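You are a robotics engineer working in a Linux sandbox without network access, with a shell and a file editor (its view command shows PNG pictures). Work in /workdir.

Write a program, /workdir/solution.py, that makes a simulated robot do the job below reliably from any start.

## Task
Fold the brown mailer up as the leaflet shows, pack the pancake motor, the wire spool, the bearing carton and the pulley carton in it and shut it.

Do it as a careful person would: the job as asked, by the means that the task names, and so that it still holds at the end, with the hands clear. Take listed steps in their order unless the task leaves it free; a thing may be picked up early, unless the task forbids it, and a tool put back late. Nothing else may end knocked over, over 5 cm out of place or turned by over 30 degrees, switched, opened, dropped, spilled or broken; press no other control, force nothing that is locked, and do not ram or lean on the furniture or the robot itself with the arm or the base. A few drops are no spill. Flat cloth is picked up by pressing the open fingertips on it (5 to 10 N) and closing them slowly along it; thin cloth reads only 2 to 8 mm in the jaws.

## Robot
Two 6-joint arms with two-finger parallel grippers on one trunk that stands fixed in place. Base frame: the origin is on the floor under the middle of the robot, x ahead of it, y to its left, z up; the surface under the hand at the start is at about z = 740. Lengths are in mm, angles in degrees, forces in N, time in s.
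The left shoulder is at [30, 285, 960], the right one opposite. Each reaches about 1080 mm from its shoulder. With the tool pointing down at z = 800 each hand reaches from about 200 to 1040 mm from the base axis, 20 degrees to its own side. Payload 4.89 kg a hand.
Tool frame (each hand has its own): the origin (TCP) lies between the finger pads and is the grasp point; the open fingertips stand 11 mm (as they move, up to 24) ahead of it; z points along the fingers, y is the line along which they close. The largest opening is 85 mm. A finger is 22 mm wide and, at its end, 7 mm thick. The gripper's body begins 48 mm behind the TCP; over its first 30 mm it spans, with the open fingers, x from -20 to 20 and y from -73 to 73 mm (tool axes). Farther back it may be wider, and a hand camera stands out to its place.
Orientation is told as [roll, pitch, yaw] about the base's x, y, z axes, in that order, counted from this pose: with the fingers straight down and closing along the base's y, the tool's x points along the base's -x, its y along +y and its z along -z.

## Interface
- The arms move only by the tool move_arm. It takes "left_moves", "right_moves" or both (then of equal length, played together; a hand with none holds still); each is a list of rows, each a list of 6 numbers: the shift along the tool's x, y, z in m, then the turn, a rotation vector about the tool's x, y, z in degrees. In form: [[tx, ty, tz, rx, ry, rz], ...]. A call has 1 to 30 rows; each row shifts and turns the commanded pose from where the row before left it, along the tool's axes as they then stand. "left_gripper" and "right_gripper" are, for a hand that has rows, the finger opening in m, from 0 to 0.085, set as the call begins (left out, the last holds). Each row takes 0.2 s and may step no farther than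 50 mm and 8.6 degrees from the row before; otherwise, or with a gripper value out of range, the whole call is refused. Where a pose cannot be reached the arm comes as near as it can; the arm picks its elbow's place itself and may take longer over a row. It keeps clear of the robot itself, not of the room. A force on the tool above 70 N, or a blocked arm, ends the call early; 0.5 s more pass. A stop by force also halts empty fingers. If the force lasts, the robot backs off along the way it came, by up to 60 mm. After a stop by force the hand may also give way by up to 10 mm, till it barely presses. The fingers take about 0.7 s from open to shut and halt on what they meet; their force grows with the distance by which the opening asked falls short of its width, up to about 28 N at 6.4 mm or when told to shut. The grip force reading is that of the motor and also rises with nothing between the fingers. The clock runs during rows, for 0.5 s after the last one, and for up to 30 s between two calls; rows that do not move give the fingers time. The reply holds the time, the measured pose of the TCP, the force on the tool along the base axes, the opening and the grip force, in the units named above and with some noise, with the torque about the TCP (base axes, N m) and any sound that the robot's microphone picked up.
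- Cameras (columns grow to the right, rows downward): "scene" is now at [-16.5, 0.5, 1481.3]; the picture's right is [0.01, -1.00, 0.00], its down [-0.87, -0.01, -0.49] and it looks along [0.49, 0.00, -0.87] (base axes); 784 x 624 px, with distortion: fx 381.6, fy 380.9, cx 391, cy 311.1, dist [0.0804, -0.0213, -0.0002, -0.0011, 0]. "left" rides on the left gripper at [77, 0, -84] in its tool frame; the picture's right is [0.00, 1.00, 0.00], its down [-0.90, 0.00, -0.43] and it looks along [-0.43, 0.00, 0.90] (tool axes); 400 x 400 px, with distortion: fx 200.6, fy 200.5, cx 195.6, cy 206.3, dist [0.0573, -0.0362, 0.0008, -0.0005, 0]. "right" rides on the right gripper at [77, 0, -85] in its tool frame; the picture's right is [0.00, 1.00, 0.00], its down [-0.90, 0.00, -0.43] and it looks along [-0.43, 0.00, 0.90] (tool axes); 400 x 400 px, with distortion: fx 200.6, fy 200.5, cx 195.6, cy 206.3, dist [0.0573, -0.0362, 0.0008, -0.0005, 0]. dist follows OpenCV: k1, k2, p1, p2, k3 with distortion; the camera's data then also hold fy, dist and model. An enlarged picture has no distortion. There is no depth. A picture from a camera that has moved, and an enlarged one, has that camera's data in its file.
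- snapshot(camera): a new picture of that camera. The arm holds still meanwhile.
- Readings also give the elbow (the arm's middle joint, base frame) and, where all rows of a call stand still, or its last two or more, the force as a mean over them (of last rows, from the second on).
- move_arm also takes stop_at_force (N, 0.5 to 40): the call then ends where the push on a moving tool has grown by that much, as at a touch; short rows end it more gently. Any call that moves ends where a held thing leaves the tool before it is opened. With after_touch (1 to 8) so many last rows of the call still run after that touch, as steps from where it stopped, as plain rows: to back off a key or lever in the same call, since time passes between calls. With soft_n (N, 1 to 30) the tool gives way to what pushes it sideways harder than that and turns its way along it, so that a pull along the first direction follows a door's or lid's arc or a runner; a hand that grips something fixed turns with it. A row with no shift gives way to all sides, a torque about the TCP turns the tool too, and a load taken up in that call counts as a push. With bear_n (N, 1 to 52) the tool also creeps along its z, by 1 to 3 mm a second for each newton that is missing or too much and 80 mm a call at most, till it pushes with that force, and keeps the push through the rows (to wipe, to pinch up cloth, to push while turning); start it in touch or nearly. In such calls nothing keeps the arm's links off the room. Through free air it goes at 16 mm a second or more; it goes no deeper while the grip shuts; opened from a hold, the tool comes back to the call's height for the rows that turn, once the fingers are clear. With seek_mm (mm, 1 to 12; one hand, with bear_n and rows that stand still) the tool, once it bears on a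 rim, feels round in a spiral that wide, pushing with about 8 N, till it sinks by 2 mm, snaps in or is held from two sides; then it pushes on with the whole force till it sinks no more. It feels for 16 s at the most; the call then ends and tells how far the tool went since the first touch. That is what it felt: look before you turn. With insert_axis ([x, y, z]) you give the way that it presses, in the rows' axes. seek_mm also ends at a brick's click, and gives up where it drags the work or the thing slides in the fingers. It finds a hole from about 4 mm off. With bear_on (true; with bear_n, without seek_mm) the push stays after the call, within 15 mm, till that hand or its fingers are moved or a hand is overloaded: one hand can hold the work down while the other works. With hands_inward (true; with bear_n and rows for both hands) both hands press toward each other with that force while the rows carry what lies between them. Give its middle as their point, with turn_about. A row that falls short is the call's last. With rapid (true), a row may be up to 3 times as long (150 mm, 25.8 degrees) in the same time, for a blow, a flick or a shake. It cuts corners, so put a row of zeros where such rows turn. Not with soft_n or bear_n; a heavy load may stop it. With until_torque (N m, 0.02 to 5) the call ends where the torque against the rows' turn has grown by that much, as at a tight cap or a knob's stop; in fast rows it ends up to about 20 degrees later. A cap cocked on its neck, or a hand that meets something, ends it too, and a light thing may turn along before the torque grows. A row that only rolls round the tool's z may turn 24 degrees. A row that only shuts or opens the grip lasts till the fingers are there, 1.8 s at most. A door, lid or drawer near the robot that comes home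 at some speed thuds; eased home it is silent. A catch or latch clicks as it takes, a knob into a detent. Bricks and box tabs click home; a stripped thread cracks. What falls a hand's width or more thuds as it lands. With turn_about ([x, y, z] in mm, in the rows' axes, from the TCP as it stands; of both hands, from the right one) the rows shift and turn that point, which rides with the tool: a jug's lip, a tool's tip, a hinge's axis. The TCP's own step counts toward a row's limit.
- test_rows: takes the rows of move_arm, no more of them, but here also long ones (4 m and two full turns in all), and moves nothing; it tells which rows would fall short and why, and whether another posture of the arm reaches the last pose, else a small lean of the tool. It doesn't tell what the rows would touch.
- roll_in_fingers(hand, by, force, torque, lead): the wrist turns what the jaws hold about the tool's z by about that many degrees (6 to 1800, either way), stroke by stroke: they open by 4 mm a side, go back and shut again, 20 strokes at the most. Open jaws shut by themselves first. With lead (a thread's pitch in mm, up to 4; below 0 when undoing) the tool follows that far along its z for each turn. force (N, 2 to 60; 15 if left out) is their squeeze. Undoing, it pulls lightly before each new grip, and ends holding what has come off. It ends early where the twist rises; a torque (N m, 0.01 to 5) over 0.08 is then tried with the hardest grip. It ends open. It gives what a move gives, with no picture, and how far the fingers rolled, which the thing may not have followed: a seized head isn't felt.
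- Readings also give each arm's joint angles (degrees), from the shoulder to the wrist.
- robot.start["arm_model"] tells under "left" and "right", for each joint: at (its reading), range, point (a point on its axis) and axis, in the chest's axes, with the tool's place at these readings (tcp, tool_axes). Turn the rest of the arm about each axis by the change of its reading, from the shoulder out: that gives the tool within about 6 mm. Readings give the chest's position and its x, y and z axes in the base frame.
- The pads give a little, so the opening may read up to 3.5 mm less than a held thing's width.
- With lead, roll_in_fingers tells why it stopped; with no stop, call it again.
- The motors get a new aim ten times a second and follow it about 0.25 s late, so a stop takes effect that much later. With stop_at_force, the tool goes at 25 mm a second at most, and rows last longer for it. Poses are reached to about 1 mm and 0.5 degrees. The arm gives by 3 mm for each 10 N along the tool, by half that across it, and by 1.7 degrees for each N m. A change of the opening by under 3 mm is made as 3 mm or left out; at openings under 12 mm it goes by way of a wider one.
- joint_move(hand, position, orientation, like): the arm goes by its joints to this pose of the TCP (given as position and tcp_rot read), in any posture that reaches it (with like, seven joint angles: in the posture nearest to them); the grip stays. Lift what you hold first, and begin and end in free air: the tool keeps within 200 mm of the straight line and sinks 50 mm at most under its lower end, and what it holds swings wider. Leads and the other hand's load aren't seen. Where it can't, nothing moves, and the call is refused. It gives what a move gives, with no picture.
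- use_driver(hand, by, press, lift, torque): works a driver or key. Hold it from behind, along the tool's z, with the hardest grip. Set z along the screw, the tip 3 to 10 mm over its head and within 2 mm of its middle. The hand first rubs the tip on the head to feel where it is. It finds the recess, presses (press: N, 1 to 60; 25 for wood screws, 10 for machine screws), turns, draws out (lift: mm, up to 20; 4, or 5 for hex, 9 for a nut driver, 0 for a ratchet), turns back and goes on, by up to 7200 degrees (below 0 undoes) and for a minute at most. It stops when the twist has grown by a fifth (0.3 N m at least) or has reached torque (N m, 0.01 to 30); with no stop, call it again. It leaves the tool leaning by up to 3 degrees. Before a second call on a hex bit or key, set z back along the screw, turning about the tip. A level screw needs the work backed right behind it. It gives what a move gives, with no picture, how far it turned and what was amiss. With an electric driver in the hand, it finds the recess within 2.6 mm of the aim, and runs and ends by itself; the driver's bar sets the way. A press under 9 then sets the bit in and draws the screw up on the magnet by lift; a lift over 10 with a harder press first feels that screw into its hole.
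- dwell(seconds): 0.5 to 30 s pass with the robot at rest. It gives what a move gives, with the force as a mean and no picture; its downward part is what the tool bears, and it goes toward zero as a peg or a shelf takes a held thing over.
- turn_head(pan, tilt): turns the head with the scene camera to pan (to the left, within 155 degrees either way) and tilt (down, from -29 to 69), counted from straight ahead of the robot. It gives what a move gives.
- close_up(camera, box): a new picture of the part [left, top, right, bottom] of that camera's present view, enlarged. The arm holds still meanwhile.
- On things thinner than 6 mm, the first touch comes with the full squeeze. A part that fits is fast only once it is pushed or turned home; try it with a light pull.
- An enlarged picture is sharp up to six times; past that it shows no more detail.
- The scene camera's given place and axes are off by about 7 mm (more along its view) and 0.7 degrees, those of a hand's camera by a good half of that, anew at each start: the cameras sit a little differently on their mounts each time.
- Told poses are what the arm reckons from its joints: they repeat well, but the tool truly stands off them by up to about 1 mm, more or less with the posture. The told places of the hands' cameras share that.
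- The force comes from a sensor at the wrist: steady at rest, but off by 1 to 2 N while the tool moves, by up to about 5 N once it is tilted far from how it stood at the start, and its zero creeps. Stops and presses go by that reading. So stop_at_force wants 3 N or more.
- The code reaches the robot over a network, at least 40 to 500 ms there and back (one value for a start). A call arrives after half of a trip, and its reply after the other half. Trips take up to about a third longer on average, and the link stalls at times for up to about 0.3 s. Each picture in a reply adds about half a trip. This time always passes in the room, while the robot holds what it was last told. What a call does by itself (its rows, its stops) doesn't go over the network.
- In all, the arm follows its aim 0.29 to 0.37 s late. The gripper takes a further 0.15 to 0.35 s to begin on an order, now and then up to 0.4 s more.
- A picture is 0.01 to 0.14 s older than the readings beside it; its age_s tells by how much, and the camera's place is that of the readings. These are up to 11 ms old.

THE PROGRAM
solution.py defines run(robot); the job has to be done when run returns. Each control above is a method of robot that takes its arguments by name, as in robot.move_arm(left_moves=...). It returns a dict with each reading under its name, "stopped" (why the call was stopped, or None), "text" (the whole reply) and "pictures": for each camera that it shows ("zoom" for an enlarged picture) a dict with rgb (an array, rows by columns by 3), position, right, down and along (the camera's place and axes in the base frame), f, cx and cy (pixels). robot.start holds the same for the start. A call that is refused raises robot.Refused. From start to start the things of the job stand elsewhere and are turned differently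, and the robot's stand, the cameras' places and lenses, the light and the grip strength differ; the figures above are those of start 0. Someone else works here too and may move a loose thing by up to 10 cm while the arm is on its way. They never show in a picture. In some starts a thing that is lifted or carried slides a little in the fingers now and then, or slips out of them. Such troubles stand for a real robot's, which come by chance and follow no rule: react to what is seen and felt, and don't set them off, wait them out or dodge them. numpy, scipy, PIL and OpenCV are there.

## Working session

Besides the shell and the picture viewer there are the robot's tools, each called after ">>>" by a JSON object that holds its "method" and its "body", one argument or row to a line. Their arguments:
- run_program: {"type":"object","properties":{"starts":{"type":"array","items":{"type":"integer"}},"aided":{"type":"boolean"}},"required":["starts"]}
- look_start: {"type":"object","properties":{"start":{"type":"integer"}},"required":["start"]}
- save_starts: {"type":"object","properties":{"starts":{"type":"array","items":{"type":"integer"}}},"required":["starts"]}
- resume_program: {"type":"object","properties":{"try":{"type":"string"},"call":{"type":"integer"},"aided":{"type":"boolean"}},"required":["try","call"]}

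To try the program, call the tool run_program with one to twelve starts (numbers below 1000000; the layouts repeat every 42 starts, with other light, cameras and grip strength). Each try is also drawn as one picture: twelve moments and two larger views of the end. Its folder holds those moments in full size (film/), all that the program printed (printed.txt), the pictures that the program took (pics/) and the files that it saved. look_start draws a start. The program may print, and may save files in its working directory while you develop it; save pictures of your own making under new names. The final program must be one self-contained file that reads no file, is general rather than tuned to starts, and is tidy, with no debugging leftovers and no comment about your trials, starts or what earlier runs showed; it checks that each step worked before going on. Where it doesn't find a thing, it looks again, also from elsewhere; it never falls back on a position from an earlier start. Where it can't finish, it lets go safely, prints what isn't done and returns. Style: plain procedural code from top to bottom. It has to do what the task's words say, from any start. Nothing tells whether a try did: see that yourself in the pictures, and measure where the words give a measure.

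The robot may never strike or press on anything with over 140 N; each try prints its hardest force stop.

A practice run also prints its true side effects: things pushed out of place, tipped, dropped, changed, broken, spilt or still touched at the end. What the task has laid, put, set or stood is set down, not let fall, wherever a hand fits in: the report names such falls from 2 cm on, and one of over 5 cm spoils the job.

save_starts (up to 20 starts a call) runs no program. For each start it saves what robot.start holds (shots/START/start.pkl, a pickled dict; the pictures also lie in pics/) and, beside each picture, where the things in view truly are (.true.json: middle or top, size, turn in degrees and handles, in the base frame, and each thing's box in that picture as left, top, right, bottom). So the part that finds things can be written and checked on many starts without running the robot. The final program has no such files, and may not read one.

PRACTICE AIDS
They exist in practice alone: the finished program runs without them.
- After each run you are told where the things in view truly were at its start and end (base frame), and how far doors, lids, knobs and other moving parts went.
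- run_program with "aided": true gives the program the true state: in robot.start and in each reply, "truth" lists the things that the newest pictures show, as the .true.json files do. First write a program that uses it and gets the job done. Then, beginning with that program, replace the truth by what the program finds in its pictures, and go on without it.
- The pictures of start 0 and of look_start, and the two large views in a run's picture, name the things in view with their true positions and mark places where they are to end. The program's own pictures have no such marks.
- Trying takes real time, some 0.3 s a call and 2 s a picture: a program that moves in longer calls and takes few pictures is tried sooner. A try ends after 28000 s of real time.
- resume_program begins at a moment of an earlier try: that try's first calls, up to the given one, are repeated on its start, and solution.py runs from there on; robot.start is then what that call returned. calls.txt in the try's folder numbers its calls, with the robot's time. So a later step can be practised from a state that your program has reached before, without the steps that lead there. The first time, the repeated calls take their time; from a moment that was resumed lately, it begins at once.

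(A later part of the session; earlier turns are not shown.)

```bash
cd /workdir && ./fin.sh && python3 mock.py 5 2>&1 | tail -5; cp solution.py tmp/final_v6.py; wc solution.py; cat fin.sh
```

```text
 1161  7478 52825 solution.py
44cdb8723896fadb727ce12c2ed373b4  solution.py
   MOCK None 1077 {'left finger~tuck': -14}
   MOCK None 1079 {'left body~tuck': -6}
   MOCK None 1081 {'left finger~lid': -11, 'left finger~tuck': -5}
The mailer is folded, packed and shut.
total time 614 calls 280
 1161  7478 52825 solution.py
#!/bin/sh
# builds the tidy final program
cd /workdir && python3 -c "
s=open('m1.py').read().rstrip()+'\n\n\n'+open('m2.py').read().strip()+'\n'
compile(s,'s','exec'); open('solution.py','w').write(s)" && wc solution.py && md5sum solution.py
```

```bash
cd /workdir && sed -n 1,420p solution.py
```

```text
"""Folds a roll-end tuck-top mailer with two arms, packs four spares in it and shuts it.

Places on the mailer are told in its own frame: u to the right, v toward the lid, w up from the table.
Directions in the plane are degrees from u. A pose is (x, y, z, heading of the camera's side, lean toward x,
lean toward y) in the base frame. Folded card springs back by two fifths, so every crease is bent well past
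the angle that it is to keep.
"""
import re

import cv2
import numpy as np
from scipy.ndimage import map_coordinates
from scipy.spatial.transform import Rotation

L, R = HANDS = 'left', 'right'
SIDE = {L: -1, R: 1}
OTHER = {L: R, R: L}
TABLE = 740
PARK = {L: (440, 450, 970, -270, 0, 0), R: (430, -120, 970, -90, 0, 0)}
WORK_AREA = 350, 150, -90  # the middle of the area that is searched for the mailer
FLAT = 347, 190, -70  # where the flat mailer is in easy reach
NEAR, FAR = (305, 205, -90), (466, 205, -90)  # where it has room behind it, and in front of it
MIDDLE = 420, 170, -90  # where both hands reach its lid
HELD = 116  # how far open the lid is held while its wings are folded
TRIES = 5
S = {}  # the robot, its last reply, the commanded poses and what is known of the mailer and the cameras


# ---------------------------------------------------------------- geometry

def vec(*x):
    return np.array(x, float)


def cs(deg):
    return vec(np.cos(np.radians(deg)), np.sin(np.radians(deg)))


def turned(axis, deg):
    c, s = cs(deg)
    x, y, z = axis
    return c * np.eye(3) + s * np.array([[0, -z, y], [z, 0, -x], [-y, x, 0]]) + (1 - c) * np.outer(axis, axis)


def rz(deg):
    return turned((0, 0, 1), deg)


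def wrapped(deg, near, period=360):
    return near + (deg - near + period / 2) % period - period / 2


def attitude(pose):
    """The tool's axes at a pose, as columns."""
    return Rotation.from_rotvec([-pose[5], pose[4], 0], degrees=True).as_matrix() @ rz(pose[3]) @ np.diag([1., -1, -1])


def as_pose(position, axes, heading):
    """The pose with these tool axes whose heading lies nearest to the given one."""
    up = -axes[:, 2]
    lean = up[:2] / max(np.hypot(*up[:2]), 1e-9) * np.degrees(np.arccos(np.clip(up[2], -1, 1)))
    x = Rotation.from_rotvec([lean[1], -lean[0], 0], degrees=True).apply(axes[:, 0])
    return vec(*position, wrapped(np.degrees(np.arctan2(x[1], x[0])), heading), *lean)


def box_frame():
    return S['box']['x'], S['box']['y'], S['box']['yaw']


def note_frame(frame):
    S['box'].update(zip(('x', 'y', 'yaw'), frame))


def local(point):
    x, y, yaw = box_frame()
    return (point - vec(x, y, TABLE)) @ rz(yaw)


def at(point, cam, lean=(0, 0), spot=(0, 0, 24), tilt=0, frame=None):
    """The pose that puts a spot of the tool (by default the shut fingertips) at a point of the mailer's frame.

    cam: direction of the camera's side; lean: direction and angle; tilt: a further lean toward the robot.
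    """
    x, y, yaw = frame or box_frame()
    axes = rz(yaw) @ turned((1, 0, 0), tilt) @ attitude((0, 0, 0, cam, *(cs(lean[0]) * lean[1])))
    return as_pose(vec(x, y, TABLE) + rz(yaw) @ vec(*point) - axes @ vec(*spot), axes, cam + yaw)


def moved(pose, shift):
    return pose + vec(*(rz(S['box']['yaw']) @ vec(*shift)), 0, 0, 0)


def tip(opening):
    """How far the fingertips stand ahead of the TCP."""
    return np.sqrt(57.5 ** 2 - (opening / 2 - 5.7) ** 2) - 33.2


def pad(cam, toward, opening, back=0):
    """The end of the pad of the finger that stands in this direction from the tool's middle."""
    return 0, opening / 2 * np.sign(cs(cam - 90) @ cs(toward)), tip(opening) + back


def flank(cam, toward):
    """The outer edge of the shut fingertips in this direction."""
    return 0, 6.5 * np.sign(cs(cam - 90) @ cs(toward)), 24


def bulge(direction, cam, lean, tilt=0):
    """How far the shut fingertips stand out from their middle in a direction."""
    corners = np.array([(x, s * y, z) for x in (-11, 11) for s in (-1, 1) for y, z in ((6.5, 0), (13, -6))])
    return (corners @ attitude(at((0, 0, 0), cam, lean, tilt=tilt, frame=(0, 0, 0))).T @ direction).max()


def arc(crease, out, angle, radius, behind=0):
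    """A point on a flap that has been raised from the table by an angle, or so far behind it."""
    c, s = cs(angle)
    return vec(*(vec(*crease) + cs(out) * (radius * c + behind * s)), 1.5 + radius * s - behind * c)


def on_lid(u, along, inside, opening):
    """A point of the lid, counted from its hinge, when it stands open by an angle."""
    c, s = cs(opening)
    return vec(u, 56.5 - along * c - inside * s, 59.5 + along * s - inside * c)


# ---------------------------------------------------------------- moving

def measured(hand, heading):
    axes = Rotation.from_euler('xyz', S['reply'][hand + '_tcp_rot'], degrees=True).as_matrix() @ np.diag([-1., 1, -1])
    return as_pose(S['reply'][hand + '_position'], axes, heading)


def force(hand):
    return vec(*S['reply'][hand + '_contact_force']) @ rz(S['box']['yaw'])


def gap(hand):
    return S['reply'][hand + '_opening']


def loaded():
    """Whether the right hand still has the spare that it took."""
    return bool(S['load']) and abs(gap(R) - S['load']) < 3.5


def require(condition, trouble):
    if not condition:
        raise RuntimeError(trouble)


def row(a, b):
    axes = attitude(a)
    turn = Rotation.from_matrix(axes.T @ attitude(b)).as_rotvec(degrees=True)
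    return np.r_[axes.T @ (b[:3] - a[:3]) / 1000, turn].tolist()


def go(paths, grip=None, step=45, wait=0, gently=False):
    """Move hands through their poses together, in rows of at most `step` mm, then stand for `wait` rows.

    A gentle move may end early, at a touch.
    """
    grip = grip or {}
    paths = {h: np.atleast_2d(paths.get(h, S['cmd'][h])) for h in HANDS if h in paths or h in grip}
    plan = [dict(S['cmd'])]
    for i in range(max(map(len, paths.values()))):
        start = plan[-1]
        ways = {h: path[min(i, len(path) - 1)] - start[h] for h, path in paths.items()}
        rows = max(max(np.linalg.norm(w[:3]) / step, np.linalg.norm(w[3:]) / 8.2, 1) for w in ways.values())
        rows = int(np.ceil(rows - 1e-6))
        plan += [{**start, **{h: start[h] + w * k / rows for h, w in ways.items()}} for k in range(1, rows + 1)]
    plan = plan[1:] + plan[-1:] * wait
    part, rest = [S['cmd']] + plan[:30], plan[30:]
    moves = {h + '_moves': [row(a[h], b[h]) for a, b in zip(part, part[1:])] for h in paths}
    moves.update({h + '_gripper': opening / 1000 for h, opening in grip.items()})
    if gently:
        moves['stop_at_force'] = 6
    reply = S['reply'] = S['robot'].move_arm(**moves)
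    S['clicks'] += str(reply.get('heard')).count('click')
    S['cmd'] = dict(part[-1])
    for h in HANDS:
        if reply['stopped'] or h + ' hand out of reach' in reply['text']:
            S['cmd'][h] = measured(h, part[len(part) // 2][h][3])
    if reply['stopped'] and not gently:
        require('left the tool' in reply['text'], 'a hand met something')  # a flap that is let go is no mishap
        require(not S['load'] or loaded(), 'it slipped from the fingers')
        for h in set(HANDS) - set(paths):  # a stop slackens the other arm too
            go({h: part[-1][h]}, step=5)
        reached = re.search(r'stopped in row (\d+)', reply['text'])
        rest = plan[min(int(reached[1]) if reached else 30, len(plan)) - 1:]
    if rest:
        go({h: [poses[h] for poses in rest] for h in paths}, grip)


def shift(hand, by, **options):
    go({hand: moved(S['cmd'][hand], by)}, **options)


def dwell(seconds):
    S['reply'] = S['robot'].dwell(seconds=seconds)


def park(*hands):
    go({h: moved(S['cmd'][h], (0, 0, max(0, TABLE + 175 - S['cmd'][h][2]))) for h in hands})
    go({h: PARK[h] for h in hands})


# ---------------------------------------------------------------- the mailer's shape

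def mirrored(half):
    return half + [(-u, v) for u, v in half[::-1]]


def blank():
    """Each panel's parent, a point of its crease, its direction from the crease, and its outline when flat."""
    panels = {
        'base': (None, (0, 0), 0, mirrored([(93.3, -56.5), (93.3, 56.5)])),
        'front': ('base', (0, -56.5), -90, mirrored([(90, -114.5), (90, -56.5)])),
        'back': ('base', (0, 56.5), 90, mirrored([(90, 56.5), (90, 114.5)])),
        'lid': ('back', (0, 114.5), 90, mirrored([(82, 114.5), (82, 224)])),
        'tuck': ('lid', (0, 224), 90, mirrored([(77, 224), (77, 256), (71.5, 269), (56, 275.6)])),
    }
    ear = [(90, 58), (138, 58), (142, 62), (142, 97.5), (117, 110.3), (90, 112.4)]
    wing = [(82, 117), (96, 121), (109, 130.5), (118, 142), (131, 163), (131, 199), (82, 217)]
    for side, su in SIDE.items():
        for name, parent, crease, outline in (
                ('front ear', 'front', 90, [(u, -v) for u, v in ear]),
                ('back ear', 'back', 90, ear),
                ('wing', 'lid', 82, wing),
                ('outer', 'base', 93.3, [(93.3, -57.5), (151.3, -57.5), (151.3, 57.5), (93.3, 57.5)]),
                ('top', side + ' outer', 151.3, [(151.3, -54), (158, -54), (158, 54), (151.3, 54)]),
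                ('inner', side + ' top', 158, [(158, -54), (213.9, -50.7), (213.9, 50.7), (158, 54)])):
            panels[f'{side} {name}'] = parent, (su * crease, 0), 90 - 90 * su, [(su * u, v) for u, v in outline]
    return panels


def outline_samples():
    """Points along every panel's outline: their places, the direction of the edge, and the panel's number."""
    points, tangents, owners = [], [], []
    for number, (_, _, _, outline) in enumerate(PANELS.values()):
        corners = np.array([(u, v, 0.) for u, v in outline])
        for a, b in zip(corners, np.roll(corners, -1, axis=0)):
            length = np.linalg.norm(b - a)
            count = max(1, int(length / 6))
            points += [a + (b - a) * (k + .5) / count for k in range(count)]
            tangents += [(b - a) / length] * count
            owners += [number] * count
    return np.array(points), np.array(tangents), np.array(owners)


PANELS = blank()
POINTS, TANGENTS, OWNERS = outline_samples()
FACES = POINTS - (0, 0, 1.5), POINTS + (0, 0, 1.5)


def placed(box, points, owners=OWNERS):
    """Where points of the flat blank lie in the base frame, given the box's place and crease angles."""
    turns, shifts = {None: rz(box['yaw'])}, {None: vec(box['x'], box['y'], TABLE + 1.5)}
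    for name, (parent, crease, out, _) in PANELS.items():
        fold = turned(vec(*cs(out - 90), 0), box[name]) if box.get(name) else np.eye(3)
        turns[name] = turns[parent] @ fold
        shifts[name] = shifts[parent] + turns[parent] @ (vec(*crease, 0) - fold @ vec(*crease, 0))
    turns, shifts = (np.array([table[name] for name in PANELS]) for table in (turns, shifts))
    return np.einsum('nij,nj->ni', turns[owners], points) + shifts[owners]


def expect(angles, spread=0):
    """Note the angles that creases should now have, and by how much they may differ."""
    S['box'].update(angles)
    S['spread'].update(dict.fromkeys(angles, spread))


# ---------------------------------------------------------------- seeing

def project(view, points):
    """The pixels of base-frame points; not a number for those far outside the picture."""
    x, y, z = (np.subtract(points, view['position']) @ view[axis] for axis in ('right', 'down', 'along'))
    z = np.where(z > np.hypot(x, y) / 1.7, z, np.nan)
    x, y = x / z, y / z
    k1, k2, p1, p2, k3 = view['dist']
    r2 = x * x + y * y
    gain = 1 + k1 * r2 + k2 * r2 ** 2 + k3 * r2 ** 3
    x, y = x * gain + 2 * p1 * x * y + p2 * (r2 + 2 * x * x), y * gain + p1 * (r2 + 2 * y * y) + 2 * p2 * x * y
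    return np.stack([x * view['f'] + view['cx'], y * view['fy'] + view['cy']], axis=-1)


def unproject(view, pixels, height):
    """The (x, y) at which the rays of pixels pass a height."""
    lens = np.array([[view['f'], 0, view['cx']], [0, view['fy'], view['cy']], [0, 0, 1]])
    flat = cv2.undistortPoints(np.reshape(pixels, (-1, 1, 2)).astype(float), lens, np.array(view['dist']))[:, 0]
    rays = flat @ [view['right'], view['down']] + view['along']
    return (view['position'] + rays * (height - view['position'][2]) / rays[:, 2:])[:, :2]


def corrected(view, fix):
    """The view with its camera shifted along, and turned about, its own axes."""
    axes = np.array([view['right'], view['down'], view['along']])
    right, down, along = Rotation.from_rotvec(fix[3:], degrees=True).as_matrix() @ axes
    return {**view, 'position': view['position'] + fix[:3] @ axes, 'right': right, 'down': down, 'along': along}


def analysed(view, camera):
    """The view with its colours told against those of the mat, which takes out the camera's colour cast."""
    rgb = view['rgb'].astype(np.float32)
    red, light, blue = cv2.split(cv2.GaussianBlur(rgb, (0, 0), 1) + 4)
    red, blue = np.log(red / light), np.log(blue / light)
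    green = (red < -.08) & (red > -.45) & (blue < .03) & (light > 70) & (light < 245)
    if green.sum() > 2000:
        S['tint'][camera] = [np.median(channel[green]) for channel in (red, light, blue)]
    mat_red, mat_light, mat_blue = S['tint'].get(camera, (-.23, 165, -.09))
    red, light, blue = red - mat_red, light / mat_light, blue - mat_blue
    return {**corrected(view, S['fix'][camera]), 'red': red, 'blue': blue, 'light': light,
            'mat': (red < .11) & (np.abs(blue) < .14) & (red - blue < .2) & (light > .29),
            'card': (red > .12) & (red - blue > .33) & (red - blue < 1),
            'coolness': cv2.GaussianBlur(rgb[..., 2] - rgb[..., 0] * np.exp(mat_blue - mat_red - .56), (0, 0), .7)}


def picture(camera):
    return analysed(S['robot'].snapshot(camera=camera)['pictures'][camera], camera)


def sample(image, pixels, order=0):
    pixels = np.nan_to_num(pixels, nan=-9)
    return map_coordinates(image.astype(np.float32), [pixels[..., 1], pixels[..., 0]], order=order)


def silhouette(view, box):
    body = np.zeros(view['mat'].shape, np.uint8)
    faces = np.array([project(view, placed(box, face)) for face in FACES])
    seen = np.isfinite(faces).all(axis=(0, 2))
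    for number in np.unique(OWNERS[seen]):
        corners = faces[:, seen & (OWNERS == number)].reshape(-1, 2)
        cv2.fillConvexPoly(body, cv2.convexHull((corners * 8).astype(np.int32)), 1, shift=3)
    return body


def outline_matches(view, box, reach):
    """Points of the mailer's silhouette, each with the place near it where the picture passes from card to mat."""
    under, over, ahead = (project(view, placed(box, points)) for points in (*FACES, FACES[1] + TANGENTS))
    seen = np.isfinite(under + over + ahead).all(axis=1)
    normals = (ahead - over)[:, ::-1] * (1, -1) / np.linalg.norm(ahead - over, axis=1, keepdims=True)
    for number in np.unique(OWNERS[seen]):
        own = seen & (OWNERS == number)
        normals[own] *= np.sign(np.sum((over[own] - over[own].mean(axis=0)) * normals[own], axis=1))[:, None]
    upper = np.sum((over - under) * normals, axis=1, keepdims=True) > 0
    points, pixels = np.where(upper, FACES[1], FACES[0]), np.where(upper, over, under)
    body = silhouette(view, box)
    free = seen & (sample(body, pixels + 2 * normals) + sample(body, pixels + 5 * normals) == 0)
    steps = np.arange(-reach - 4, reach + 4.1, .5)
    lines = pixels[:, None] + steps[:, None] * normals[:, None]
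    cool, mat, card = sample(view['coolness'], lines, 1), sample(view['mat'], lines) > 0, sample(view['card'], lines) > 0
    rise, steps = cool[:, 9:-7] - cool[:, 7:-9], steps[8:-8]
    before, after = np.roll(rise, 1, axis=1), np.roll(rise, -1, axis=1)
    edges = mat[:, 14:-2] & (card[:, 3:-13] | card[:, :-16]) & (rise > 3) & (rise >= before) & (rise > after)
    edges[:, [0, -1]] = False
    best = np.arange(len(rise)), np.argmax(edges * rise * (1 - .5 * np.abs(steps) / reach), axis=1)
    offsets = (steps + .25 * (after - before) / np.maximum(2 * rise - before - after, 1e-3))[best]
    found = free & edges[best]
    shown = free & (mat | card)[:, [0, -1]].all(axis=1)
    return points[found], OWNERS[found], (pixels + offsets[:, None] * normals)[found], normals[found], np.sum(shown | found)


def fit(views, box, spread, mount=0., reaches=(14, 8, 4, 2.5)):
    """Fit the box's entries named in `spread`, and the camera's mount, to the outline that the views show.

    Gives the box, the mount's correction and the share of the outline that lies where it should.
    """
    start = np.r_[[box[name] for name in spread], np.zeros(6 if mount else 0)]
    sigma = np.r_[list(spread.values()), mount * vec(1, 1, 1, .12, .12, .12)][:len(start)]

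    def unpacked(x):
        return {**box, **dict(zip(spread, x))}, [corrected(view, x[-6:]) if mount else view for view in views]

    def misses(x):
        now, seen = unpacked(x)
        return np.nan_to_num(np.concatenate([np.sum((project(view, placed(now, points, owners)) - edge) * normals, axis=1)
                                             for view, (points, owners, edge, normals, _) in zip(seen, matches)]))

    x = start.copy()
    for reach in reaches:
        now, seen = unpacked(x)
        matches = [outline_matches(view, now, reach) for view in seen]
        for _ in range(3):
            miss = misses(x)
            slopes = np.stack([(misses(x + step) - miss) * 100 for step in np.eye(len(x)) / 100], axis=1)
            weights = 1 / (1 + (miss * 4 / reach) ** 2)
            x -= np.linalg.solve(slopes.T * weights @ slopes + np.diag(sigma ** -2.),
                                 slopes.T @ (weights * miss) + (x - start) / sigma ** 2)
    return unpacked(x)[0], x[-6:], np.sum(np.abs(misses(x)) < 1.5) / max(sum(match[4] for match in matches), 40)


def search(view, box, reach=120, turn=40):
    """The place and turn near the box's at which it covers most card and least mat."""
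    middles = np.array([POINTS[OWNERS == number].mean(axis=0) for number in range(len(PANELS))])[OWNERS]
    inside = (POINTS + (middles - POINTS) * np.resize((.15, .6), len(POINTS))[:, None])[::3]
    worth = cv2.GaussianBlur(view['card'] - 2 * view['mat'].astype(np.float32), (0, 0), 2)
    shifts = np.array([(dx, dy, 0) for dx in range(-reach, reach + 1, 8) for dy in range(-reach, reach + 1, 8)])
    yaws = box['yaw'] + np.arange(-turn, turn + 1, 5)
    clouds = [placed({**box, 'yaw': yaw}, inside, OWNERS[::3]) for yaw in yaws]
    scores = np.array([sample(worth, project(view, cloud + shifts[:, None])).sum(axis=1) for cloud in clouds])
    i, j = np.unravel_index(scores.argmax(), scores.shape)
    return {**box, 'x': box['x'] + shifts[j, 0], 'y': box['y'] + shifts[j, 1], 'yaw': yaws[i]}


def likeliest(view, box, name, low, high):
    """The angle of a crease at which the mailer covers most card and least mat; in doubt, the expected one."""
    angles = np.r_[box[name], np.arange(low, high + 1, 4)]
    worth = view['card'].astype(int) - view['mat']
    scores = [np.sum(worth * silhouette(view, {**box, name: angle})) - 3 * abs(angle - box[name]) for angle in angles]
    return angles[np.argmax(scores)]


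def match(view, doubts):
    """The box as a view shows it, and how well that fits. `doubts` gives ranges for creases that may have failed."""
    spread = {name: width for name, width in S['spread'].items() if width}
    results = []
    for wide in (False, True):
        box, _, quality = fit([view], search(view, S['box']) if wide else S['box'], spread)
        if doubts:
            for name, (low, high) in doubts.items():
                box[name] = likeliest(view, box, name, low, high)
```

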